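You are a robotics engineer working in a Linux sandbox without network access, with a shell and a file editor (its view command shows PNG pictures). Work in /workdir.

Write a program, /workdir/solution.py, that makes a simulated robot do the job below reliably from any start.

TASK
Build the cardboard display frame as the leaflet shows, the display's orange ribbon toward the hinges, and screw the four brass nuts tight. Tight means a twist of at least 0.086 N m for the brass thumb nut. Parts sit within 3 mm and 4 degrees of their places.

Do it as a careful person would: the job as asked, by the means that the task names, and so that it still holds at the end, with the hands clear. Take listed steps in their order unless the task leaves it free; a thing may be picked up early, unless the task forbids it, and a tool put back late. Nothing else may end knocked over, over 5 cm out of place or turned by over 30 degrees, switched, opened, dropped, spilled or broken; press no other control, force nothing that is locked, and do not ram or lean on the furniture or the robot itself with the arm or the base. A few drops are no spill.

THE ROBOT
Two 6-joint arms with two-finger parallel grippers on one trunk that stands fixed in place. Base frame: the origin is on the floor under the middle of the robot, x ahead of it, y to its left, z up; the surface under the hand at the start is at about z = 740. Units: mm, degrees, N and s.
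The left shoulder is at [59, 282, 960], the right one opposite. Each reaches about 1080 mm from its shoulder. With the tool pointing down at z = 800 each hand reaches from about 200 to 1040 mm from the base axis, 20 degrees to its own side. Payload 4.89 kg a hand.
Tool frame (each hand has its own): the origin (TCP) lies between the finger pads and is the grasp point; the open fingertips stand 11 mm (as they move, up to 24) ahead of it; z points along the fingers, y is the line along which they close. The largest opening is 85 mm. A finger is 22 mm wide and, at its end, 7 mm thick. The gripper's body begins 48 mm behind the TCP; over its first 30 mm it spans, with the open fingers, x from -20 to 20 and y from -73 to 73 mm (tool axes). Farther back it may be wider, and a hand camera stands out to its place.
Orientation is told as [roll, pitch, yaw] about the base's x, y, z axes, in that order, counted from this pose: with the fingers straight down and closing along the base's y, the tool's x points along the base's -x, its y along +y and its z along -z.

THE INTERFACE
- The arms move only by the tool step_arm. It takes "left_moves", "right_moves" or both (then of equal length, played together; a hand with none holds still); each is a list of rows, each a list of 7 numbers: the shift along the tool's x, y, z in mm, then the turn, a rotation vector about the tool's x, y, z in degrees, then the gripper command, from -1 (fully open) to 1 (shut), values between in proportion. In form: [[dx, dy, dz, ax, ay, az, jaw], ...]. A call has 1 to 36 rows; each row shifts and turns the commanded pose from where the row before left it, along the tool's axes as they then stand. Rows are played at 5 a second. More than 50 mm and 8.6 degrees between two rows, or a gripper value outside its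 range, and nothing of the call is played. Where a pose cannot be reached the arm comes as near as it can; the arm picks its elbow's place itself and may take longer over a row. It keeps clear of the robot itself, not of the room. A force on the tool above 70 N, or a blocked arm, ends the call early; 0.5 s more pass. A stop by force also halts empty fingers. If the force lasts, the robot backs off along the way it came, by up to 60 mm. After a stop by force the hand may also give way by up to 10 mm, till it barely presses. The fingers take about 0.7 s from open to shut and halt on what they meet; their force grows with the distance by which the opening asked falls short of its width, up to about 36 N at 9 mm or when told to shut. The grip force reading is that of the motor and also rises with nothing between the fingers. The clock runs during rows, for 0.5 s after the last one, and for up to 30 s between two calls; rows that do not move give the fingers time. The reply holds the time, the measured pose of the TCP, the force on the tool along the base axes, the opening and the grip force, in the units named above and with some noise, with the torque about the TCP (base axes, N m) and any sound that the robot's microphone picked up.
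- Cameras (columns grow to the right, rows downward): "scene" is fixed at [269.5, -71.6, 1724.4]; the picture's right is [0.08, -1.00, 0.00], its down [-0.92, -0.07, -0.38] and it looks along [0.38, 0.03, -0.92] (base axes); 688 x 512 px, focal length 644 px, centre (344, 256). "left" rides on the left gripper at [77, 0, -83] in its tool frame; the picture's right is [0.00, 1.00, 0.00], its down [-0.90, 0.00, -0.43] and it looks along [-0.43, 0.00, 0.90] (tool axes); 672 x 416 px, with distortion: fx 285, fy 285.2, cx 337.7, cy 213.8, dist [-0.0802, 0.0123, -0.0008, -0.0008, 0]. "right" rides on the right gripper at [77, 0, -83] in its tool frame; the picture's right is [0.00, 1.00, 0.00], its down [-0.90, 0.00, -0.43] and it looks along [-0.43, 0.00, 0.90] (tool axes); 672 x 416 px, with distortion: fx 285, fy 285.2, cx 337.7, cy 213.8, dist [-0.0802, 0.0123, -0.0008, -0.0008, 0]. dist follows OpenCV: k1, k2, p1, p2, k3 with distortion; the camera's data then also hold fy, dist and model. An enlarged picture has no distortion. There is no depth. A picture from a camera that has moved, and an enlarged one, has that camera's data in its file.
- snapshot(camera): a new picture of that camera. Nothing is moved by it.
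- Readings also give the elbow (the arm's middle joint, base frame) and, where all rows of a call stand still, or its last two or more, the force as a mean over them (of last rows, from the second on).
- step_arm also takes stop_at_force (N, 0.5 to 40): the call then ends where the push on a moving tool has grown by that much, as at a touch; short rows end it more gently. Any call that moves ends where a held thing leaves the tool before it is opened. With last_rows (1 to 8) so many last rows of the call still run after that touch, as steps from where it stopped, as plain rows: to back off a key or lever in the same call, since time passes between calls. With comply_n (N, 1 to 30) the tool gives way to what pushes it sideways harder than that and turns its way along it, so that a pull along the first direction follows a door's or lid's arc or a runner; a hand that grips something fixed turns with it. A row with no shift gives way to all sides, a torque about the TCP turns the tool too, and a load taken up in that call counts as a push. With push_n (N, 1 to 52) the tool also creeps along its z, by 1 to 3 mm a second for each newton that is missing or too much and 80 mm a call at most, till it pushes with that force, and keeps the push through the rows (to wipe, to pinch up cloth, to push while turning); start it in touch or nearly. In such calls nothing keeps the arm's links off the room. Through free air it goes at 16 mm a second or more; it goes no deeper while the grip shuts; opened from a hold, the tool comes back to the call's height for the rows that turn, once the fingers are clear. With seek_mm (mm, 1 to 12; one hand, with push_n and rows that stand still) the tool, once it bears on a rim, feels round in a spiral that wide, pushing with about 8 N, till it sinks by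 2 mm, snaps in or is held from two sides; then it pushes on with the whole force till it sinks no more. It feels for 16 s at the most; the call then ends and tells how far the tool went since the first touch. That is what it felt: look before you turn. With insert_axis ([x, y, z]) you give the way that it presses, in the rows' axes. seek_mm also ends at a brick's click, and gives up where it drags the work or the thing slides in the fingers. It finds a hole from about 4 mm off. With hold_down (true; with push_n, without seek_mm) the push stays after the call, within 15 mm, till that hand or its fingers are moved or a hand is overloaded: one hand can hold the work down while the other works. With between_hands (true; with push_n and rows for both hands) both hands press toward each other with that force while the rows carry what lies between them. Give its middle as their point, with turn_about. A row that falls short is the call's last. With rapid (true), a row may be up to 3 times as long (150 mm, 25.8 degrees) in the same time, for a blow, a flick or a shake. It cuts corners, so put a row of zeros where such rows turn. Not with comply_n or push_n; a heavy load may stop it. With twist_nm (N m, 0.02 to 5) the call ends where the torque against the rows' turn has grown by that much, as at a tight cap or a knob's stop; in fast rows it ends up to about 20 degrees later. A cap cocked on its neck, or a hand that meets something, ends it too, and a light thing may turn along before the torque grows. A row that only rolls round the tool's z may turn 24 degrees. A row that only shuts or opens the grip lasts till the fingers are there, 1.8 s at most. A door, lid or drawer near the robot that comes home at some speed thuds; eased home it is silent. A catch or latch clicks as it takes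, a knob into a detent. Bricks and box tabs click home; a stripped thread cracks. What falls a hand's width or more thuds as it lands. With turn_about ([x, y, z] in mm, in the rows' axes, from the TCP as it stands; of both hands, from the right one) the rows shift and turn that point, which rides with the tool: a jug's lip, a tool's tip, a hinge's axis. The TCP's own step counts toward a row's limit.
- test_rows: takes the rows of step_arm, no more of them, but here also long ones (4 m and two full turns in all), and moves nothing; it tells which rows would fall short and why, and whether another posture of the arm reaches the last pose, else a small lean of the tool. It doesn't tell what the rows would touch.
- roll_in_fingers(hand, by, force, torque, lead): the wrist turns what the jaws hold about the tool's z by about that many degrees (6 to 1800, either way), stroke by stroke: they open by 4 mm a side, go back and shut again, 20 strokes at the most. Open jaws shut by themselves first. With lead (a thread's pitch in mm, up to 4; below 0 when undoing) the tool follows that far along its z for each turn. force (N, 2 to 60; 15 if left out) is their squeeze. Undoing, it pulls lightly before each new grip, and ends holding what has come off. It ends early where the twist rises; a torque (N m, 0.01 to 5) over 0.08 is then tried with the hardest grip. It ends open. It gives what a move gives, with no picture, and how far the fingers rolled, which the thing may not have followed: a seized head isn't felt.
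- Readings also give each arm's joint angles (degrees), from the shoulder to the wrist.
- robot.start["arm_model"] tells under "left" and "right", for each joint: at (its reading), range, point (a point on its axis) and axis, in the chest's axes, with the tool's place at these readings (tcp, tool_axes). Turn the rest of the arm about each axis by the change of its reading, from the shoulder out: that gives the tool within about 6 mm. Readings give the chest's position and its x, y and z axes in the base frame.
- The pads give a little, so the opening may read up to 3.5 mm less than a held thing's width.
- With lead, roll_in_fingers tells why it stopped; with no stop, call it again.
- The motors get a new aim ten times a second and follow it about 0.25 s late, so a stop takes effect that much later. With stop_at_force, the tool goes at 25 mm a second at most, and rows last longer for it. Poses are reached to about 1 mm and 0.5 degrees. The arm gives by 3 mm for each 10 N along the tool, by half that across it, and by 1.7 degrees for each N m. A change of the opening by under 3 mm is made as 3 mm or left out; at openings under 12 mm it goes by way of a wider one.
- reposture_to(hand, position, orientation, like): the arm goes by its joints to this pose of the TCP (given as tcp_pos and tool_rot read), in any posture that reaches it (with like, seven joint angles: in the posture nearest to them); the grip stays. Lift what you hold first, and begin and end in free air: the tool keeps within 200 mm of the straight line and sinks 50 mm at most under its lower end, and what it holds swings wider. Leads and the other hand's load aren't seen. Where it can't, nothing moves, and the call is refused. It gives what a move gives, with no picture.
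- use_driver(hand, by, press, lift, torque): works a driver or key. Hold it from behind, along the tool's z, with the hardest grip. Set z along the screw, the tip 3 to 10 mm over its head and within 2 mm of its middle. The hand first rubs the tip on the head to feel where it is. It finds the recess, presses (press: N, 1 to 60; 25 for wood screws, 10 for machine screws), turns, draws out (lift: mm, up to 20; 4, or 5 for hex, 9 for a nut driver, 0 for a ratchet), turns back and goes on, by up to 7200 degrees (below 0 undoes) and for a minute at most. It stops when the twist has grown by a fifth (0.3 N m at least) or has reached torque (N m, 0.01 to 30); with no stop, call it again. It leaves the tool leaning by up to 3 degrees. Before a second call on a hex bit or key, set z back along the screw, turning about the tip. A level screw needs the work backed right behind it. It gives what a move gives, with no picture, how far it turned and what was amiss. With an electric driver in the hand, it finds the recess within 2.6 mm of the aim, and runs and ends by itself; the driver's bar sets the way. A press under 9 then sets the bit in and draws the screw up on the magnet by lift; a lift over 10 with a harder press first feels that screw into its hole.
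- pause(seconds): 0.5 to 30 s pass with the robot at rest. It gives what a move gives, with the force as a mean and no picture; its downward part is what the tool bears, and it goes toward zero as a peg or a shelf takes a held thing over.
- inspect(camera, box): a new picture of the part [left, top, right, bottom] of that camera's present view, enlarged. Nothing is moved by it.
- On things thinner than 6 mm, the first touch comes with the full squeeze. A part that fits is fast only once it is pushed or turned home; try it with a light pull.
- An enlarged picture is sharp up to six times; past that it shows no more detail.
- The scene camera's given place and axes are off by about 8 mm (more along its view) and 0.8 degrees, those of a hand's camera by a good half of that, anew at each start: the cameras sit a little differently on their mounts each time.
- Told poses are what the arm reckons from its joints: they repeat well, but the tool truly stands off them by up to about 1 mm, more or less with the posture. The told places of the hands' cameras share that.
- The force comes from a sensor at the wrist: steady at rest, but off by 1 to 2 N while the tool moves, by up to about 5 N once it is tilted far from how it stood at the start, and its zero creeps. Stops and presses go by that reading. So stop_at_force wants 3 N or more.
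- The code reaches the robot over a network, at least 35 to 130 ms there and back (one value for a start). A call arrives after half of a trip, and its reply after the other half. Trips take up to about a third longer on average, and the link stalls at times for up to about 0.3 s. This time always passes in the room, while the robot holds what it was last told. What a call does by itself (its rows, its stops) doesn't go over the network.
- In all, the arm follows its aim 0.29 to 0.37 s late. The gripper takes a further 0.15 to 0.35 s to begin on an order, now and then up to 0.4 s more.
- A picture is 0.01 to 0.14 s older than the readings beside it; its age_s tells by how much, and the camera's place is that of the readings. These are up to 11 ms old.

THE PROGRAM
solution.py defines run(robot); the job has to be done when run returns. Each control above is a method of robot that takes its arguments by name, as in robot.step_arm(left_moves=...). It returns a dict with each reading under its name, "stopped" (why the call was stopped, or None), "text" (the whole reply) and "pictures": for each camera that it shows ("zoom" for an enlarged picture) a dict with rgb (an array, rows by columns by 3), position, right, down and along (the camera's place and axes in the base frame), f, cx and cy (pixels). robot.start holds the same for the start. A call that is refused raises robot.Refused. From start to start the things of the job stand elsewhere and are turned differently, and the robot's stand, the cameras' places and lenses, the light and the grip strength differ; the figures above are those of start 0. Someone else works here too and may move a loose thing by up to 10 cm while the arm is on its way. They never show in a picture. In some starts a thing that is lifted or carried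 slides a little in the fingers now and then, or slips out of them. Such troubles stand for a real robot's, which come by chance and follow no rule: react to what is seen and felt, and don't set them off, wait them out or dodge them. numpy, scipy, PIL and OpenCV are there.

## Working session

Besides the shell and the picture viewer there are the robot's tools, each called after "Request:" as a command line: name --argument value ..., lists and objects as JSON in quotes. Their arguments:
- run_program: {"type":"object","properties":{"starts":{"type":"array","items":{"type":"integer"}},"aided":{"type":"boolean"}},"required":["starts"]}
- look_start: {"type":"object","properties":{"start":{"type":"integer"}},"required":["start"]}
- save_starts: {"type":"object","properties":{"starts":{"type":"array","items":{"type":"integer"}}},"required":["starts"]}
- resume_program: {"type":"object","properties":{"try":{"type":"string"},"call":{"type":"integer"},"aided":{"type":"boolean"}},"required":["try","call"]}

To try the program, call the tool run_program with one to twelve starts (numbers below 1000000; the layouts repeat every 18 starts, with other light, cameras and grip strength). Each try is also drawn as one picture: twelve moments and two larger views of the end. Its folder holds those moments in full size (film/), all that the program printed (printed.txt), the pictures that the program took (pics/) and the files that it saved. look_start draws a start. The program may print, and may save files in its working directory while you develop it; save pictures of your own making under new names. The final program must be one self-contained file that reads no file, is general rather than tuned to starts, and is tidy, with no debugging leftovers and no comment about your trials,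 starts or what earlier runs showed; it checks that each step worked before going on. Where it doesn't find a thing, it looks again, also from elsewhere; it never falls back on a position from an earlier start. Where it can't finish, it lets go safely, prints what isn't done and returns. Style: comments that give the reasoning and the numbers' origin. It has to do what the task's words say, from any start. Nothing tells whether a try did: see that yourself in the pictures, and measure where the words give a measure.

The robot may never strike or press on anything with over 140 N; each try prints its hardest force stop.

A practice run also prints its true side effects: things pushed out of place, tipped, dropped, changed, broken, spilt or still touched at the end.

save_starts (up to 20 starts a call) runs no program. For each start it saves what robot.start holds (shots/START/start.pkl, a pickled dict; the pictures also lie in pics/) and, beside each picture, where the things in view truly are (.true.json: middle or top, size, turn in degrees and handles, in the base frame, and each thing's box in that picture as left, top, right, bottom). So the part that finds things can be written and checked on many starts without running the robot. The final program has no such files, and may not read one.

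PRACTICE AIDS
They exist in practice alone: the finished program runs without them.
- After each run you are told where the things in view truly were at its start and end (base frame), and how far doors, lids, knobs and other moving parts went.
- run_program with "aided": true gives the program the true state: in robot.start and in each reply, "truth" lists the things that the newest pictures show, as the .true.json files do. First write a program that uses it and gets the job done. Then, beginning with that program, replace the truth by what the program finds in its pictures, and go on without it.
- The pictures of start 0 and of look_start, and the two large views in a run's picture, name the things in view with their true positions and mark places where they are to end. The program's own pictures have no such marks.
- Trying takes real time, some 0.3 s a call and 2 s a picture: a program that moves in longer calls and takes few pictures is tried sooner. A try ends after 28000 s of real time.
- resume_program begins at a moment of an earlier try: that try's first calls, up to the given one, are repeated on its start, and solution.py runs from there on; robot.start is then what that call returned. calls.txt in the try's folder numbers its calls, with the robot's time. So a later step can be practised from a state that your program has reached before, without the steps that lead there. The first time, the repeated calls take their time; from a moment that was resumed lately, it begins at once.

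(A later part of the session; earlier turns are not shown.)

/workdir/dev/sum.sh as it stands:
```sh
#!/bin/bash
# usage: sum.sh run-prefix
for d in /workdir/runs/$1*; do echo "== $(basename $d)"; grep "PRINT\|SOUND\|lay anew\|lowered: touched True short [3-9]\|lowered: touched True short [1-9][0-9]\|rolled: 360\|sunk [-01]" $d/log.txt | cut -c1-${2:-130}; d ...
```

Request:
run_program --starts '[1,6,102,103,10,107]'

```text
start 1: the program ran to its end; ended at 1236 s after 810 calls; force stops 0; side effects: none; picture: runs/031_start1/film.png
truly, at the start (base frame, mm): oak back plate middle [665.0, 36.0, 756.0], turned -28.0 degrees; brown spacer sheet middle [453.0, 85.0, 754.0], turned -44.0 degrees; brown spacer sheet middle [781.0, -123.0, 754.0], turned -39.0 degrees; white frame sheet middle [713.0, -210.0, 754.0], turned -40.0 degrees; white frame sheet middle [530.0, 163.0, 754.0], turned -44.0 degrees; green bezel sheet middle [608.0, 240.0, 754.0], turned -45.0 degrees; display panel middle [855.0, 46.0, 747.0], turned 139.0 degrees; brass thumb nut middle [735.0, 103.0, 746.0], turned 146.0 degrees; brass thumb nut middle [578.0, -82.0, 746.0], turned 42.0 degrees; brass thumb nut middle [521.0, -76.0, 746.0], turned -151.0 degrees; brass thumb nut middle [726.0, 165.0, 746.0], turned -103.0 degrees; frame leaflet middle [885.0, 243.0, 873.0], turned -42.0 degrees; sheet rest middle [747.0, -166.0, 746.0], turned -38.0 degrees; sheet rest middle [530.0, 163.0, 746.0], turned -45.0 degrees; peg strip middle [587.0, -42.0, 747.0], turned -45.0 degrees; mailer left inner wall middle [874.0, -273.0, 741.0], turned to 0.0 degrees (shut 90.0, open 0.0)
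truly, at the end (base frame, mm): oak back plate middle [667.0, 33.0, 756.0], turned -32.0 degrees; brown spacer sheet middle [662.0, 26.0, 749.0], turned -32.0 degrees; brown spacer sheet middle [662.0, 26.0, 752.0], turned -32.0 degrees; white frame sheet middle [662.0, 26.0, 756.0], turned -32.0 degrees; white frame sheet middle [662.0, 26.0, 759.0], turned -32.0 degrees; green bezel sheet middle [662.0, 26.0, 763.0], turned -32.0 degrees; display panel middle [662.0, 26.0, 754.0], turned -32.0 degrees; brass thumb nut middle [704.0, -36.0, 771.0], turned -119.0 degrees; brass thumb nut middle [621.0, 89.0, 774.0], turned -114.0 degrees; brass thumb nut middle [588.0, 36.0, 771.0], turned -96.0 degrees; brass thumb nut middle [737.0, 17.0, 771.0], turned -29.0 degrees; door lever middle [679.0, 695.0, 1021.0], turned to -0.0 degrees (shut 0.0, open 40.0); sheet rest middle [530.0, 163.0, 746.0], turned -45.0 degrees
truly, parts that move: mailer left inner wall turns from 90 (shut) to 0 (open) degrees: 0 at the start, 0 to 0 on the way, 0 at the end; door lever turns from 0 (shut) to 40 (open) degrees: -0 at the start, -0 to -0 on the way, -0 at the end; mailer left wall top turns from 90 (shut) to 0 (open) degrees: 0 at the start, 0 to 0 on the way, 0 at the end; mailer left outer wall turns from 90 (shut) to 0 (open) degrees: -0 at the start, -0 to -0 on the way, -0 at the end
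Not done: screw 2 of the nuts tight.

start 6: the program ran to its end; ended at 1284 s after 852 calls; force stops 0; side effects: none; picture: runs/031_start6/film.png
truly, at the start (base frame, mm): oak back plate middle [701.0, -11.0, 756.0], turned -52.0 degrees; brown spacer sheet middle [495.0, 46.0, 754.0], turned -42.0 degrees; brown spacer sheet middle [852.0, -108.0, 754.0], turned -45.0 degrees; white frame sheet middle [775.0, -187.0, 754.0], turned -46.0 degrees; white frame sheet middle [570.0, 126.0, 754.0], turned -42.0 degrees; green bezel sheet middle [646.0, 206.0, 754.0], turned -43.0 degrees; display panel middle [803.0, 79.0, 747.0], turned 147.0 degrees; brass thumb nut middle [646.0, -202.0, 746.0], turned -19.0 degrees; brass thumb nut middle [537.0, -65.0, 746.0], turned 35.0 degrees; brass thumb nut middle [565.0, -87.0, 746.0], turned -83.0 degrees; brass thumb nut middle [521.0, -111.0, 746.0], turned 3.0 degrees; frame leaflet middle [900.0, 221.0, 873.0], turned -48.0 degrees; peg strip middle [622.0, -78.0, 747.0], turned -45.0 degrees; sheet rest middle [570.0, 126.0, 746.0], turned -43.0 degrees; sheet rest middle [814.0, -148.0, 746.0], turned -44.0 degrees; mailer left inner wall middle [909.0, -308.0, 741.0], turned to 0.0 degrees (shut 90.0, open 0.0)
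truly, at the end (base frame, mm): oak back plate middle [701.0, -16.0, 756.0], turned -55.0 degrees; brown spacer sheet middle [694.0, -20.0, 749.0], turned -55.0 degrees; brown spacer sheet middle [694.0, -20.0, 752.0], turned -55.0 degrees; white frame sheet middle [694.0, -20.0, 756.0], turned -55.0 degrees; white frame sheet middle [694.0, -21.0, 759.0], turned -55.0 degrees; green bezel sheet middle [694.0, -20.0, 763.0], turned -55.0 degrees; display panel middle [694.0, -20.0, 754.0], turned -55.0 degrees; brass thumb nut middle [708.0, -94.0, 771.0], turned 169.0 degrees; brass thumb nut middle [680.0, 53.0, 771.0], turned 137.0 degrees; brass thumb nut middle [759.0, -58.0, 771.0], turned -53.0 degrees; brass thumb nut middle [630.0, 18.0, 771.0], turned 166.0 degrees; door middle [511.0, 864.0, 999.0], turned to 0.0 degrees (shut 0.0, open 100.0)
truly, parts that move: mailer left inner wall turns from 90 (shut) to 0 (open) degrees: 0 at the start, 0 to 0 on the way, 0 at the end; door turns from 0 (shut) to 100 (open) degrees: 0 at the start, 0 to 0 on the way, 0 at the end; mailer left wall top turns from 90 (shut) to 0 (open) degrees: 0 at the start, 0 to 0 on the way, 0 at the end
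The frame is built and its four nuts are tight.

start 102: the program ran to its end; ended at 967 s after 725 calls; force stops 0; side effects: none; picture: runs/031_start102/film.png
truly, at the start (base frame, mm): oak back plate middle [656.0, 16.0, 756.0], turned -43.0 degrees; brown spacer sheet middle [474.0, 84.0, 754.0], turned -43.0 degrees; brown spacer sheet middle [873.0, 0.0, 754.0], turned -41.0 degrees; white frame sheet middle [803.0, -85.0, 754.0], turned -42.0 degrees; white frame sheet middle [551.0, 162.0, 754.0], turned -44.0 degrees; green bezel sheet middle [668.0, 215.0, 753.0], turned -36.0 degrees; display panel middle [735.0, 140.0, 747.0], turned -41.0 degrees; brass thumb nut middle [683.0, -210.0, 746.0], turned -168.0 degrees; brass thumb nut middle [764.0, -193.0, 746.0], turned 86.0 degrees; brass thumb nut middle [522.0, -117.0, 746.0], turned -45.0 degrees; brass thumb nut middle [661.0, -138.0, 746.0], turned 111.0 degrees; frame leaflet middle [909.0, 242.0, 873.0], turned -46.0 degrees; sheet rest middle [551.0, 162.0, 746.0], turned -45.0 degrees; peg strip middle [587.0, -42.0, 747.0], turned -45.0 degrees; mailer left inner wall middle [874.0, -273.0, 741.0], turned to 0.0 degrees (shut 90.0, open 0.0); mailer left front ear middle [869.0, -390.0, 741.0], turned to -0.0 degrees (shut 90.0, open 0.0)
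truly, at the end (base frame, mm): oak back plate middle [657.0, 15.0, 756.0], turned -44.0 degrees; brown spacer sheet middle [653.0, 9.0, 749.0], turned -44.0 degrees; brown spacer sheet middle [652.0, 9.0, 752.0], turned -44.0 degrees; white frame sheet middle [652.0, 9.0, 759.0], turned -44.0 degrees; white frame sheet middle [652.0, 9.0, 756.0], turned -44.0 degrees; green bezel sheet middle [653.0, 9.0, 763.0], turned -44.0 degrees; display panel middle [653.0, 9.0, 754.0], turned -44.0 degrees; brass thumb nut middle [722.0, -16.0, 771.0], turned -52.0 degrees; brass thumb nut middle [625.0, 79.0, 774.0], turned 8.0 degrees; brass thumb nut middle [679.0, -60.0, 771.0], turned 16.0 degrees; brass thumb nut middle [582.0, 34.0, 774.0], turned -55.0 degrees; sheet rest middle [551.0, 161.0, 746.0], turned -45.0 degrees
truly, parts that move: mailer left inner wall turns from 90 (shut) to 0 (open) degrees: 0 at the start, 0 to 0 on the way, 0 at the end; mailer left front ear turns from 90 (shut) to 0 (open) degrees: -0 at the start, -0 to -0 on the way, -0 at the end; mailer left wall top turns from 90 (shut) to 0 (open) degrees: 0 at the start, 0 to 0 on the way, 0 at the end; mailer left outer wall turns from 90 (shut) to 0 (open) degrees: -0 at the start, -0 to -0 on the way, -0 at the end
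Not done: screw 2 of the nuts tight.

start 103: the program ran to its end; ended at 1010 s after 694 calls; force stops 0; side effects: none; picture: runs/031_start103/film.png
truly, at the start (base frame, mm): oak back plate middle [640.0, 12.0, 756.0], turned -38.0 degrees; brown spacer sheet middle [415.0, 56.0, 754.0], turned -47.0 degrees; brown spacer sheet middle [805.0, -87.0, 754.0], turned -40.0 degrees; white frame sheet middle [735.0, -172.0, 754.0], turned -41.0 degrees; white frame sheet middle [497.0, 129.0, 754.0], turned -47.0 degrees; green bezel sheet middle [579.0, 202.0, 754.0], turned -48.0 degrees; display panel middle [709.0, 105.0, 747.0], turned -51.0 degrees; brass thumb nut middle [616.0, -264.0, 746.0], turned -35.0 degrees; brass thumb nut middle [861.0, 5.0, 746.0], turned 4.0 degrees; brass thumb nut middle [425.0, -69.0, 746.0], turned 144.0 degrees; brass thumb nut middle [491.0, -140.0, 746.0], turned 29.0 degrees; peg strip middle [552.0, -78.0, 747.0], turned -45.0 degrees; sheet rest middle [497.0, 129.0, 746.0], turned -48.0 degrees; sheet rest middle [770.0, -130.0, 746.0], turned -39.0 degrees; mailer left inner wall middle [839.0, -308.0, 741.0], turned to 0.0 degrees (shut 90.0, open 0.0); mailer left front ear middle [833.0, -425.0, 741.0], turned to -0.0 degrees (shut 90.0, open 0.0)
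truly, at the end (base frame, mm): oak back plate middle [643.0, 13.0, 756.0], turned -38.0 degrees; brown spacer sheet middle [638.0, 7.0, 749.0], turned -38.0 degrees; brown spacer sheet middle [638.0, 7.0, 752.0], turned -38.0 degrees; white frame sheet middle [638.0, 7.0, 759.0], turned -38.0 degrees; white frame sheet middle [638.0, 7.0, 756.0], turned -38.0 degrees; green bezel sheet middle [638.0, 7.0, 763.0], turned -38.0 degrees; display panel middle [638.0, 7.0, 754.0], turned -38.0 degrees; brass thumb nut middle [672.0, -59.0, 771.0], turned 69.0 degrees; brass thumb nut middle [603.0, 74.0, 771.0], turned 144.0 degrees; brass thumb nut middle [565.0, 25.0, 771.0], turned -124.0 degrees; brass thumb nut middle [710.0, -10.0, 771.0], turned -159.0 degrees; door middle [440.0, 864.0, 999.0], turned to 0.0 degrees (shut 0.0, open 100.0); sheet rest middle [497.0, 129.0, 746.0], turned -48.0 degrees
truly, parts that move: mailer left inner wall turns from 90 (shut) to 0 (open) degrees: 0 at the start, 0 to 0 on the way, 0 at the end; mailer left front ear turns from 90 (shut) to 0 (open) degrees: -0 at the start, -0 to -0 on the way, -0 at the end; mailer left wall top turns from 90 (shut) to 0 (open) degrees: 0 at the start, 0 to 0 on the way, 0 at the end; door turns from 0 (shut) to 100 (open) degrees: 0 at the start, 0 to 0 on the way, 0 at the end; mailer left lid wing turns from 90 (shut) to 0 (open) degrees: 0 at the start, 0 to 0 on the way, 0 at the end
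The frame is built and its four nuts are tight.

start 10: the program ran to its end; ended at 906 s after 690 calls; force stops 0; side effects: none; picture: runs/031_start10/film.png
truly, at the start (base frame, mm): oak back plate middle [730.0, 30.0, 756.0], turned -45.0 degrees; brown spacer sheet middle [539.0, 88.0, 754.0], turned -44.0 degrees; brown spacer sheet middle [890.0, -83.0, 754.0], turned -52.0 degrees; white frame sheet middle [804.0, -152.0, 754.0], turned -53.0 degrees; white frame sheet middle [617.0, 166.0, 754.0], turned -44.0 degrees; green bezel sheet middle [746.0, 186.0, 754.0], turned 145.0 degrees; display panel middle [806.0, 106.0, 747.0], turned -42.0 degrees; brass thumb nut middle [910.0, 45.0, 746.0], turned -15.0 degrees; brass thumb nut middle [564.0, -30.0, 746.0], turned -43.0 degrees; brass thumb nut middle [617.0, -108.0, 746.0], turned 40.0 degrees; brass thumb nut middle [601.0, -64.0, 746.0], turned 83.0 degrees; peg strip middle [658.0, -42.0, 747.0], turned -45.0 degrees; sheet rest middle [617.0, 166.0, 746.0], turned -45.0 degrees; sheet rest middle [847.0, -118.0, 746.0], turned -51.0 degrees
truly, at the end (base frame, mm): oak back plate middle [732.0, 28.0, 756.0], turned -46.0 degrees; brown spacer sheet middle [727.0, 23.0, 752.0], turned -46.0 degrees; brown spacer sheet middle [727.0, 23.0, 749.0], turned -46.0 degrees; white frame sheet middle [726.0, 22.0, 756.0], turned -46.0 degrees; white frame sheet middle [726.0, 22.0, 759.0], turned -46.0 degrees; green bezel sheet middle [726.0, 22.0, 763.0], turned 134.0 degrees; display panel middle [727.0, 23.0, 754.0], turned -46.0 degrees; brass thumb nut middle [751.0, -48.0, 771.0], turned 84.0 degrees; brass thumb nut middle [701.0, 93.0, 774.0], turned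 164.0 degrees; brass thumb nut middle [796.0, -5.0, 771.0], turned 140.0 degrees; brass thumb nut middle [657.0, 50.0, 774.0], turned -88.0 degrees; sheet rest middle [615.0, 163.0, 746.0], turned -45.0 degrees
truly, parts that move: mailer left inner wall turns from 90 (shut) to 0 (open) degrees: 0 at the start, 0 to 0 on the way, 0 at the end; mailer left wall top turns from 90 (shut) to 0 (open) degrees: 0 at the start, 0 to 0 on the way, 0 at the end
Not done: screw 2 of the nuts tight.

start 107: the program ran to its end; ended at 1931 s after 1638 calls; force stops 0; side effects: none; picture: runs/031_start107/film.png
truly, at the start (base frame, mm): oak back plate middle [686.0, 42.0, 756.0], turned -44.0 degrees; brown spacer sheet middle [488.0, 120.0, 754.0], turned -44.0 degrees; brown spacer sheet middle [874.0, -31.0, 754.0], turned -44.0 degrees; white frame sheet middle [799.0, -111.0, 754.0], turned -45.0 degrees; white frame sheet middle [566.0, 198.0, 754.0], turned -44.0 degrees; green bezel sheet middle [643.0, 276.0, 754.0], turned -45.0 degrees; display panel middle [751.0, 128.0, 747.0], turned -38.0 degrees; brass thumb nut middle [823.0, 143.0, 746.0], turned -87.0 degrees; brass thumb nut middle [543.0, 10.0, 746.0], turned 136.0 degrees; brass thumb nut middle [576.0, -109.0, 746.0], turned 145.0 degrees; brass thumb nut middle [692.0, -113.0, 746.0], turned -139.0 degrees; sheet rest middle [566.0, 198.0, 746.0], turned -45.0 degrees; frame leaflet middle [934.0, 254.0, 873.0], turned -48.0 degrees; peg strip middle [622.0, -7.0, 747.0], turned -45.0 degrees; sheet rest middle [837.0, -71.0, 746.0], turned -43.0 degrees
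truly, at the end (base frame, mm): oak back plate middle [688.0, 42.0, 756.0], turned -47.0 degrees; brown spacer sheet middle [682.0, 37.0, 749.0], turned -47.0 degrees; brown spacer sheet middle [682.0, 37.0, 752.0], turned -46.0 degrees; white frame sheet middle [683.0, 37.0, 759.0], turned -47.0 degrees; white frame sheet middle [683.0, 36.0, 756.0], turned -47.0 degrees; green bezel sheet middle [683.0, 37.0, 763.0], turned -47.0 degrees; display panel middle [682.0, 36.0, 754.0], turned -47.0 degrees; brass thumb nut middle [752.0, 9.0, 771.0], turned -41.0 degrees; brass thumb nut middle [707.0, -34.0, 771.0], turned -123.0 degrees; brass thumb nut middle [613.0, 65.0, 771.0], turned -109.0 degrees; brass thumb nut middle [658.0, 108.0, 771.0], turned -7.0 degrees; sheet rest middle [566.0, 198.0, 746.0], turned -45.0 degrees
truly, parts that move: mailer left inner wall turns from 90 (shut) to 0 (open) degrees: 0 at the start, 0 to 0 on the way, 0 at the end; mailer left wall top turns from 90 (shut) to 0 (open) degrees: 0 at the start, 0 to 0 on the way, 0 at the end
Not done: screw 1 of the nuts tight.
```

```bash
cd /workdir && bash dev/sum.sh 031 2>&1 | cut -c1-220 | head -80; ls runs/031_start1
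```

```text
== 031_start1
182/60 PRINT Noticed: the display is no longer where it was seen.
726/197 PRINT Noticed: the stack does not show where and as it should.
918/221    final ['fingers rolled: 360.0', 'strokes: 6']
925/222 PRINT Noticed: the stack does not show where and as it should.
955/235 PRINT Noticed: the stack does not show where and as it should.
1034/256 PRINT Noticed: the stack does not show where and as it should.
1179/273 PRINT Noticed: the stack does not show where and as it should.
1211/286 PRINT Noticed: the stack does not show where and as it should.
1229/296 PRINT Noticed: the stack does not show where and as it should.
1236/296 PRINT Not done: screw 2 of the nuts tight.
== 031_start10
417/149    lay anew [798.77  87.45 770.54] yaw -90.00 tilt 170.00 nut [798.85  84.51 749.39] yaw -0.31 tilt 0.66
854/217 PRINT Noticed: the stack does not show where and as it should.
869/227 PRINT Noticed: the stack does not show where and as it should.
883/237 PRINT Noticed: the stack does not show where and as it should.
898/247 PRINT Noticed: the stack does not show where and as it should.
906/247 PRINT Not done: screw 2 of the nuts tight.
== 031_start102
222/69    lowered: touched True short 5.4 entered 21.1 [[0.8, -0.64], [0.72, -0.64], [0.8, -0.45], [0.72, -0.45]]
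234/75    lowered: touched True short 3.9 entered 22.7 [[0.33, -0.32], [0.29, -0.32], [0.33, -0.22], [0.29, -0.23]]
570/182    lay anew [520.03 -54.26 768.73] yaw -75.00 tilt 180.00 nut [521.54 -59.98 748.18] yaw -0.17 tilt 1.33
642/195 PRINT Noticed: the stack does not show where and as it should.
881/227 PRINT Noticed: the stack does not show where and as it should.
899/237 PRINT Noticed: the stack does not show where and as it should.
925/250 PRINT Noticed: the stack does not show where and as it should.
955/263 PRINT Noticed: the stack does not show where and as it should.
967/263 PRINT Not done: screw 2 of the nuts tight.
== 031_start103
522/170 PRINT Noticed: no nut lies where one seemed to be.
1010/229 PRINT The frame is built and its four nuts are tight.
== 031_start107
430/148 PRINT Noticed: the right hand did not get to [656. 104. 823.] (stopped in row 5 (right hand): the held thing left the tool
468/166    lay anew [572.31 -58.71 769.61] yaw -120.00 tilt 155.00 nut [579.77 -45.62 749.55] yaw -15.64 tilt 113.29
471/166 PRINT Noticed: the right hand did not get to [572. -59. 790.] (stopped in row 14 (right hand): the held thing left the too
514/184    lay anew [546.68 -17.18 769.44] yaw 135.00 tilt 155.00 nut [558.88 -29.28 749.66] yaw 23.93 tilt 113.07
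535/191 PRINT Noticed: what seemed to be a nut does not show as one from close by.
665/227 PRINT Noticed: the left hand cannot get a view of [1009.  261.  752.].
876/366 PRINT Noticed: what seemed to be a nut does not show as one from close by.
952/419 PRINT Noticed: the left hand cannot get a view of [960. 357. 752.].
1046/481 PRINT Noticed: no nut lies where one seemed to be.
1327/663    lay anew [585.15 -53.36 764.84] yaw -45.96 tilt 130.00 nut [597.81 -66.45 750.65] yaw 0.16 tilt 15.96
1407/678 PRINT Noticed: the holding hand does not find the bezel's top.
1637/710 PRINT Noticed: the stack does not show where and as it should.
1767/731 PRINT Noticed: the stack does not show where and as it should.
1796/744 PRINT Noticed: the stack does not show where and as it should.
1919/761 PRINT Noticed: the stack does not show where and as it should.
1931/761 PRINT Not done: screw 1 of the nuts tight.
== 031_start6
312/101 PRINT Noticed: the stack does not show where and as it should.
346/114 PRINT Noticed: the stack does not show where and as it should.
380/127 PRINT Noticed: the stack does not show where and as it should.
414/140 PRINT Noticed: the stack does not show where and as it should.
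831/236 PRINT Noticed: the stack does not show where and as it should.
1165/272 PRINT Noticed: the stack does not show where and as it should.
1196/285 PRINT Noticed: the stack does not show where and as it should.
1284/305 PRINT The frame is built and its four nuts are tight.
calls.txt
film
film.png
log.txt
pics
poses.txt
printed.txt
replies.pkl
solution.py
state.pkl
```

```bash
cd /workdir && cat src/f_nuts.py
```

```text
# ---------------------------------------------------------------- the nuts

NUT_OPENING, NUT_SQUEEZE = 27.0, 11.0
# Leans at which camera and knuckles stay clear of the table.
LEANS = np.arange(-25.0, 51.0, 5.0)
# A stroke uses nearly the whole range of the last joint, in rows of 24 degrees.
STROKE_ROWS = 13
STROKE_ADVANCE = NUT_PITCH * STROKE_ROWS * 24.0 / 360.0
SEATED = LAYERS[-1][1] - NUT_BOTTOM
# Well over the 0.086 N m asked, for the sensor's error; under the 0.2 at which the pads slip.
FINAL_TWIST = 0.14


def nut_depth(axis_z):
    """How far a nut reaches below its middle, for this upward part of its axis."""
    slant = np.sqrt(1.0 - np.minimum(axis_z ** 2, 1.0))
    return np.maximum(NUT_TOP * np.abs(axis_z) + 7.6 * slant, -NUT_BOTTOM * axis_z + 5.2 * slant)


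def keeps(reference, level_weight, height_weight):
    """Conditions for a fit from one view: the nut stays near this place, and keeps this axis."""
    def conditions(frame):
        shift = (frame[:3, 3] - reference[:3, 3]) * [level_weight, level_weight, height_weight]
        return np.concatenate([shift, 0.15 * np.degrees(frame[:3, 2] - reference[:3, 2])])
    return conditions


class Ground:
    """How far each place around a nut is from anything but bare table."""

    def __init__(self, views, nut, table_z):
        plans = [Plan([view], np.array([*nut[:2, 3], table_z + 2.0]), 160.0, 2.0) for view in views]
        self.points = plans[0].points
        # Fingers and shadows move between the views; what lies on the table does not.
        clutter = np.all([plan.clutter() for plan in plans], axis=0)
        clutter &= np.linalg.norm(self.points[..., :2] - nut[:2, 3], axis=-1) > 10.0
        clutter = ndimage.binary_opening(clutter, np.ones((2, 2)))
        self.room = 2.0 * ndimage.distance_transform_edt(np.pad(~clutter, 1))[1:-1, 1:-1]

    def crowding(self, point, yaw):
        """How much stands where the open fingers would come down."""
        feet = carry(flat_pose(point, yaw), grid_points((-11, -4, 4, 11), (-20, -15, -10, 10, 15, 20)))
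        index = np.rint((feet - self.points[0, 0])[:, :2] / 2.0).astype(int)
        return np.maximum(0.0, 4.0 - self.room[index[:, 0], index[:, 1]]).mean()

    def free_places(self, near):
        """Bare places with room for the fingers, the roomy and near ones first."""
        points, room = self.points[::4, ::4].reshape(-1, 3), self.room[::4, ::4].ravel()
        score = np.minimum(room, 40.0) - 0.08 * np.linalg.norm(points - near, axis=1)
        return [points[index] for index in np.argsort(-score) if room[index] > 20.0]


class Fastener:
    def __init__(self, bench):
        self.bench, self.room = bench, bench.room
        self.spots, self.misses = [], []
        self.begun, self.tight = set(), set()

    def fasten_all(self):
        """All four nuts are begun before any is tightened. The frame lies loose on the table,
        so for the tightening one hand holds it down while the other turns."""
        bench = self.bench
        for _ in range(40):
            if len(self.begun) < len(HOLES) and bench.attempt(self.next_nut) is False:
                break
        left, right = bench.arms
        right_end = 1 if bench.plate[1, 0] < 0 else -1
        for worker, holder, end in ((right, left, right_end), (left, right, -right_end)):
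            for _ in range(4):
                studs = [k for k in sorted(self.begun - self.tight) if HOLES[k, 0] * end > 0]
                if studs:
                    bench.attempt(self.tighten_end, worker, holder, end, studs)

    def stud(self, k, height):
        return carry(self.bench.plate, HOLES[k] + height * UP)

    def find_spots(self):
        """Places off the finished studs that may be nuts. Each failure at a place counts against
        it, and twice if no nut showed there; the search goes on till a likely place is found."""
        bench, self.spots = self.bench, []
        for views in bench.overviews():
            plate = bench.renew_plate(views, bench.table_plan(views, 2.0))
            taken = [carry(plate, HOLES[k] + SEATED * UP) for k in self.begun]
            self.spots += [spot for spot in NUT.spots(bench.table_plan(views, 1.0))
                           if all(np.linalg.norm(np.cross(unit(spot - views[0].eye), spot - nut)) > 16.0 for nut in taken)
                           and np.linalg.norm(spot - plate[:3, 3]) < 450.0 and self.missed(spot) < 4]
            self.spots.sort(key=self.missed)
            log("spots", [s[:2].round().tolist() for s in self.spots])  #D
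            if self.spots and self.missed(self.spots[0]) < 2:
                break
        bench.stale = False

    def missed(self, spot):
        return sum(np.linalg.norm(spot - miss) < 15.0 for miss in self.misses)

    def next_nut(self):
        """Takes one nut a step further: onto a stud, or first upright and within easy reach.
        Gives False when there is none left to be found."""
        bench = self.bench
        if bench.stale or not self.spots or self.missed(self.spots[0]):
            self.find_spots()
        if not self.spots:
            return False
        spot = self.spots.pop(0)
        arm = bench.use(min(bench.arms, key=lambda arm: arm.strain(pose(spot + 60.0 * UP, TOOL_DOWN)) - arm.outward * spot[1] / 100))
        bench.measure_stack(arm)
        swing = 17.0 * self.missed(spot)
        self.misses += [spot, spot]
        nut, views = self.sight(arm, spot, swing)
        self.misses.pop()
        for k in range(len(HOLES)):
            if level_gap(pose(self.stud(k, 0.0)), nut) < 3.0 and self.on_stud(arm, k, nut[:3, 3]) is not None:
                return True
        ground = Ground(views, nut, bench.table_z)
        held, lean = self.pick(arm, nut, self.grips(arm, nut, ground))
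        self.misses.pop()
        free = [k for k in range(len(HOLES)) if k not in self.begun and self.room.allows(arm, self.turning_pose(arm, self.stud(k, 70.0)))]
        # For turning, it must lie along the tool's axis with half its knurl between the pads.
        if free and tilt_of(held) > 174.0 and abs(held[0, 3]) < 2.5 and held[2, 3] < finger_reach(2 * NUT_RADIUS) + 0.5:
            self.begin(arm, held, max(free, key=lambda k: -arm.outward * self.stud(k, 0.0)[1]))
        else:
            self.lay_anew(arm, ground, held, lean)
        return True

    def sight(self, arm, spot, swing):
        """The nut's pose from two sides, which also tells a nut from a drawing of one.
        swing turns both viewpoints round it, for a new look after a failure."""
        arm.opening = FULL_OPEN
        wides, nears, points = [], [], []
        for side in (-50.0, 50.0):
            arm.travel(self.room.viewpoint(arm, spot, 105.0, arm.bearing(spot) + swing + side))
            wides.append(arm.look([spot], 110.0))
            seen = NUT.spots(Plan(wides[-1:], spot, 60.0, 1.0))
            spot = min(seen, key=lambda point, spot=spot: np.linalg.norm(point - spot), default=None)
            if spot is None:
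                raise Trouble("no nut lies where one seemed to be")
            points.append(spot)
            nears.append(arm.look([spot], 22.0))
        middle, miss = crossing([view.eye for view in wides], points)
        nut, share = NUT.find_pose(nears, middle)
        log("nut", arm.side, fmt(nut), "share %.2f miss %.1f" % (share, miss), middle.round(1))  #D
        if share < 0.6 or not 1.0 < nut[2, 3] - self.bench.table_z < 50.0:
            raise Trouble("what seemed to be a nut does not show as one from close by")
        self.room.include(nut[:3, 3] + NUT_RADIUS * heading(np.arange(0.0, 360.0, 45.0)))
        return nut, wides

    def grips(self, arm, nut, ground):
        """Grips across the knurl, best first: the tool's pose, and the lean at which to set the nut
        down again. A change of lean between taking and setting down tips the nut by as much."""
        middle, axis = nut[:3, 3], nut[:3, 2]
        standing = abs(axis[2]) > 0.97
        support = middle[2] - nut_depth(axis[2])
        # On the peg strip, 8 mm high, the fingertips stay above the pegs' 6 mm.
        floor = support + (6.8 if 5.0 < support - self.bench.table_z < 11.0 else 0.8)
        azimuth = np.degrees(np.arctan2(axis[1], axis[0]))
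        along_knurl = np.linspace(-NUT_TOP, NUT_TOP, 10)
        options = []
        sines, cosines = np.sin(np.radians(LEANS)), np.cos(np.radians(LEANS))
        for yaw, aside in itertools.product(np.arange(0.0, 360.0, 15.0) if standing else (azimuth, azimuth + 180.0), (0, -3, 3, -6, 6)):
            crowding = ground.crowding(middle + aside * heading(yaw), yaw)
            tipped = np.degrees(np.arctan2(axis @ heading(yaw), axis[2]))
            for lean, sin, cos in zip(LEANS, sines, cosines):
                depth = min(3.5 if standing else 5.0, (middle[2] - floor - 11.0 * abs(sin) - aside * sin) / cos)
                covered = (depth + along_knurl * np.cos(np.radians(tipped - lean)) > 0.0).sum()
                if covered < 5:
                    continue
                left = np.radians(np.abs(wrap(tipped + LEANS - lean)))
                fall = np.maximum(0.0, depth * cosines + 11.0 * np.abs(sines) + aside * sines - nut_depth(np.cos(left)))
                costs = np.degrees(left) + 1.5 * fall + 0.1 * np.abs(LEANS)
                axes = tool_axes(yaw, lean)
                tool = pose(middle - axes @ [aside, 0.0, finger_reach(2 * NUT_RADIUS) - depth], axes)
                cost = costs.min() - covered + 0.1 * abs(lean) + 0.3 * abs(aside) + 15.0 * crowding
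                # An upright nut that is taken straight and centred needs no setting down.
                cost -= 10.0 * (axis[2] > 0.97 and lean == aside == 0)
                options.append((cost + abs(wrap(yaw - arm.bearing(middle) - 40.0)) / 100, tool, LEANS[costs.argmin()]))
        chosen = []
        for _, tool, lean in sorted(options, key=lambda option: option[0]):
            distinct = all(abs(tool[:3, 1] @ other[:3, 1]) < 0.8 for other, _ in chosen)
            if distinct and self.room.allows(arm, tool) and self.room.allows(arm, raised(tool, 40.0)):
                chosen.append((tool, lean))
        return chosen

    def pick(self, arm, nut, grips):
        """Takes up the nut with the first grip that finds room. Gives the nut's pose in the tool's
        frame and that grip's lean for setting down."""
        for tool, lean in grips:
            arm.opening = NUT_OPENING
            arm.travel(raised(tool, 25.0))
            seen, share = fit([arm.look([nut[:3, 3]], 20.0)], NUT, nut, conditions=keeps(nut, 0.0, 3.0))
            log("   over nut", fmt(seen), "share %.2f" % share, "tool", fmt(tool), "put lean", lean)  #D
            if share < 0.55 or gap(seen, nut)[0] > 4.0:
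                raise Trouble("the nut is no longer where it was seen")
            tool = pose(seen[:3, 3] - nut[:3, 3]) @ tool
            arm.settle(raised(tool, 18.0))
            if arm.lower(tool, 4.0):
                # On something as low as the peg strip the tips still reach 3 mm down the knurl.
                if arm.tool[2, 3] > tool[2, 3] + 1.8 and fingertips(arm.tool, NUT_OPENING)[:, 2].max() > seen[2, 3] + 1.5:
                    arm.rise(25.0)
                    continue
                arm.rise(0.8)
            # 5 mm under the knurl's width gives about 18 N.
            if not 13.5 < arm.grip(NUT_SQUEEZE) < 17.0:
                raise Trouble(f"the fingers closed to {arm.read('grip_width')} mm, not on the nut")
            arm.way_back, held = arm.tool, inverse(arm.tool) @ seen
            held[1, 3] = 0.0
            arm.rise(30.0)
            return self.held_pose(arm, held), lean
        raise Trouble("the fingers find no way to the nut")

    @staticmethod
    def held_pose(arm, held):
        """Where the nut lies in the hand now. One view tells its distance poorly, so it is taken
        to lie as deep between the pads as it did, as far as the picture allows."""
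        view = arm.look([carry(arm.tool, held[:3, 3])], 20.0)
        expected = arm.tool_at(view) @ held
        frame, share = fit([view], NUT, expected, (4.0,) + NUT.reaches, keeps(expected, 0.0, 2.0))
        free = fit([view], NUT, frame)[0]  #D
        log("   nut held", fmt(inverse(arm.tool_at(view)) @ frame), "share %.2f" % share, "was", held[:3, 3].round(2), "free", fmt(inverse(arm.tool_at(view)) @ free), "w", arm.read("grip_width"), arm.read("grip_force"))  #D
        if share < 0.5:
            raise Trouble("the nut is not in the hand as it was")
        return inverse(arm.tool_at(view)) @ frame

    def lay_anew(self, arm, ground, held, lean):
        """Sets the nut down on bare table near the plate, from where it is taken again."""
        bench = self.bench
        for place in ground.free_places(bench.plate[:3, 3])[:150]:
            if min(other.strain(pose(place + 60.0 * UP, TOOL_DOWN)) for other in bench.arms) > 0.0:
                continue
            for swing in sorted(range(-150, 151, 30), key=abs):
                axes = tool_axes(yaw_of(arm.aim) + 180.0 + swing, lean)
                tool = pose(place - axes @ held[:3, 3], axes)
                lowest = min(fingertips(tool, 2 * NUT_RADIUS)[:, 2].min(), place[2] - nut_depth((tool @ held)[2, 2]))
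                tool = raised(tool, bench.table_z - lowest)
                if self.room.allows(arm, tool) and self.room.allows(arm, raised(tool, 55.0)):
                    log("   lay anew", fmt(tool), "nut", fmt(tool @ held))  #D
                    arm.travel(raised(tool, 20.0), hang=6.0)
                    arm.lower(raised(tool, -3.0), 3.5)
                    arm.way_back = None
                    arm.grip(NUT_OPENING + 6.0)
                    arm.rise(30.0)
                    self.spots.insert(0, place + 8.0 * UP)
                    return
        raise Trouble("there is no free place to set the nut down")

    @staticmethod
    def turning_pose(arm, point):
        """Fingers down, the last joint wound back for a whole stroke."""
        return pose(point, tool_axes(arm.bearing(point) + 12.0 * STROKE_ROWS))

    def begin(self, arm, held, k):
        """Sets the nut on the stud, whose tip enters it by 3 mm, and gives it two strokes."""
        over = self.turning_pose(arm, self.stud(k, STUD_TOP - NUT_BOTTOM))
        # From 22 mm up the camera sees the stud past the nut.
        arm.travel(raised(over @ pose(-held[:3, 3]), 22.0), hang=6.0)
        over = pose(self.bench.stud_shift(arm, HOLES[k:k + 1])) @ over
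        for _ in range(4):
            held = self.held_pose(arm, held)
            if (over @ held)[2, 2] < np.cos(np.radians(6.0)):
                raise Trouble("the nut lies aslant in the fingers")
            touching = over @ pose(-held[:3, 3])
            arm.settle(raised(touching, 4.0))
            touched = arm.lower(raised(arm.aim, -11.0), 4.0)
            sunk = touching[2, 3] - arm.tool[2, 3]
            log("   on stud", k, "touched", touched, "sunk %.2f" % sunk, (arm.tool[:2, 3] - touching[:2, 3]).round(2), arm.read("wrist_force"))  #D
            if not touched:
                raise Trouble("the nut met no stud")
            if sunk > 1.5:
                break
            # It stood on the tip, which tells how deep it really lies between the pads.
            held[2, 3] -= sunk
            arm.rise(7.0)
        else:
            raise Trouble("the nut does not go onto the stud")
        arm.way_back = None
        self.wind(arm, 2, held[:3, 3])
        left_at = carry(arm.tool, held[:3, 3])
        arm.rise(25.0)
        if self.on_stud(arm, k, left_at) is None:
            raise Trouble("the nut does not sit on its stud")

    @staticmethod
    def wind(arm, strokes, centre=(0.0, 0.0, 0.0)):
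        """Turns the nut clockwise, stroke by stroke, following its thread down, until it resists.
        centre is the nut's place in the tool's frame. Ends open; tells whether it resisted."""
        start, angles = arm.aim @ pose(centre), 24.0 * np.arange(STROKE_ROWS + 1)
        for stroke in range(strokes):
            depths = stroke * STROKE_ADVANCE + NUT_PITCH * angles / 360.0
            if stroke:
                # The way back starts from where the hand truly is, so that errors do not add up.
                arm.aim = arm.tool
                if arm.play([start @ nudge([0, 0, depths[0], 0, 0, angle]) @ inverse(pose(centre)) for angle in angles[::-1]]):
                    raise Trouble(f"the open hand was stopped beside the nut ({arm.reply['stopped']})")
            if arm.opening != NUT_SQUEEZE and not 13.5 < arm.grip(NUT_SQUEEZE) < 17.5:
                raise Trouble(f"the fingers closed to {arm.read('grip_width')} mm, not on the nut")
            forward = [start @ nudge([0, 0, depth, 0, 0, angle]) @ inverse(pose(centre)) for depth, angle in zip(depths, angles)]
            # Running down takes up to 0.05 N m.
            stopped = arm.play(forward, twist_nm=0.09)
            log("   stroke", stroke, arm.tool[:3, 3].round(1), arm.read("wrist_force"), arm.read("wrist_torque"), arm.read("grip_width"))  #D
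            arm.grip(NUT_OPENING)
            if stopped:
                return True
        return False

    def on_stud(self, arm, k, middle):
        """The pose of the nut that stands upright on this stud, or None. Notes which it was.
        middle is where to expect it, as the hand drags the loose frame a little."""
        arm.opening = max(arm.opening, NUT_OPENING + 16.0)
        arm.travel(self.room.viewpoint(arm, middle, 65.0, yaw_of(arm.aim) + 180.0))
        nut, share = fit([arm.look([middle], 20.0)], NUT, pose(middle), (4.0,) + NUT.reaches, keeps(pose(middle), 1.0, 0.3))
        log("   nut on stud", k, fmt(inverse(self.bench.plate @ pose(HOLES[k])) @ nut), "share %.2f" % share, "off expected", (nut[:3, 3] - middle).round(2))  #D
        if share < 0.5 or level_gap(nut, pose(middle)) > 3.5 or tilt_of(nut) > 7.0:
            self.begun.discard(k)
            return None
        self.begun.add(k)
        return nut

    def hold_frame(self, arm, end):
        """Shut fingertips press with 10 N on the bezel's end bar, between two studs. The hand leans
        45 degrees outward, which leaves the other one room to turn."""
        plate = self.bench.plate
        arm.opening = 0.0
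        for swing, (yaw, roll) in itertools.product((0, -25, 25, -50, 50), ((90, 45), (-90, -45))):
            axes = tool_axes(yaw_of(plate) + 90.0 * (1 + end) + swing + yaw, 0.0, roll)
            tool = pose(carry(plate, [64.0 * end, 0.0, 0.0]) - finger_reach(0.0) * axes[:, 2], axes)
            tool = raised(tool, plate[2, 3] + self.bench.stack_top - fingertips(tool, 0.0)[:, 2].min())
            if self.room.allows(arm, raised(tool, 8.0)) and self.room.allows(arm, raised(tool, 35.0)):
                arm.travel(arm.cleared(tool))
                touched = arm.lower(raised(tool, -5.0), 4.0)
                log("holder", arm.side, touched, fmt(arm.tool), "vs", fmt(tool))  #D
                if not touched or abs(arm.tool[2, 3] - tool[2, 3]) > 5.0:
                    raise Trouble("the holding hand does not find the bezel's top")
                arm.play([arm.aim] * 5, push_n=10.0, hold_down=True, insert_axis=(-axes[2]).round(4).tolist())
                return
        raise Trouble(f"the {arm.side} hand cannot reach the frame to hold it")

    def tighten_end(self, worker, holder, end, studs):
        bench = self.bench
        if bench.stale:
            views = next(bench.overviews())
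            bench.renew_plate(views, bench.table_plan(views, 2.0))
            bench.stale = False
        bench.measure_stack(bench.use(worker), end)
        self.hold_frame(holder, -end)
        for k in studs:
            self.tighten(worker, k, end)
        bench.park(worker)
        holder.rise(30.0)

    def tighten(self, arm, k, end):
        """Runs the nut down and twists it tight. It counts as tight when the wrist has felt the
        twist and the picture shows the nut down on the bezel; one just begun stands 3.5 mm higher."""
        twisted = False
        for _ in range(4):
            self.bench.measure_stack(arm, end)
            nut = self.on_stud(arm, k, self.stud(k, SEATED + 1.5))
            if nut is None:
                raise Trouble("a nut is missing from its stud")
            if twisted and nut[2, 3] < self.stud(k, SEATED + 1.8)[2]:
                self.tight.add(k)
                return
            # The fingertips end 1 mm above the knurl's lower rim.
            tool = self.turning_pose(arm, nut[:3, 3] + (finger_reach(2 * NUT_RADIUS) - 3.5) * UP)
            arm.opening = NUT_OPENING
            arm.travel(raised(tool, 15.0))
            if arm.lower(tool, 4.0):
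                raise Trouble("the fingers met something beside the nut")
            arm.settle(tool)
            twisted = self.wind(arm, 7)
            if twisted:
                # From the last joint's middle, with the hardest grip.
                arm.move(pose(arm.aim[:3, 3], tool_axes(arm.bearing(nut[:3, 3]) + 60.0)))
                stopped = arm.call("roll_in_fingers", hand=arm.side, by=360.0, force=36.0, torque=FINAL_TWIST, lead=NUT_PITCH)
                log("   final", [l for l in arm.reply["text"].split("\n") if l.startswith(("fingers", "strokes", "stopped"))])  #D
                arm.aim, twisted = arm.tool, "torque asked" in (stopped or "")
                arm.grip(NUT_OPENING)
            arm.rise(25.0)
        raise Trouble("a nut does not come tight")


def run(robot):
    robot = robot if type(robot).__name__ == "Replay" else Recorder(robot)  #D
    bench = Bench(robot)
    fastener = Fastener(bench)
    if all(any(bench.attempt(bench.calibrate, arm) for _ in range(4)) for arm in bench.arms):
        Stacker(bench).lay_all()
    if bench.level == len(LAYERS):
        __import__("pickle").dump(dict(start={k: v for k, v in robot.start.items() if k != "pictures"}, pics={c: {k: v for k, v in p.items() if k != "rgb"} for c, p in robot.start["pictures"].items()}, corr=[a.correction for a in bench.arms], plate=bench.plate, ground=bench.room.ground, t=CLOCK[0]), open("state.pkl", "wb"))  #D
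        fastener.fasten_all()
    for arm in bench.arms:
        bench.attempt(bench.park, arm)
    undone = [f"lay the {part.name}" for part, _ in LAYERS[bench.level:]]
    if len(fastener.tight) < len(HOLES):
        undone.append(f"screw {len(HOLES) - len(fastener.tight)} of the nuts tight")
    log("end")  #D
    print("Not done: " + ", ".join(undone) + "." if undone else "The frame is built and its four nuts are tight.")
```

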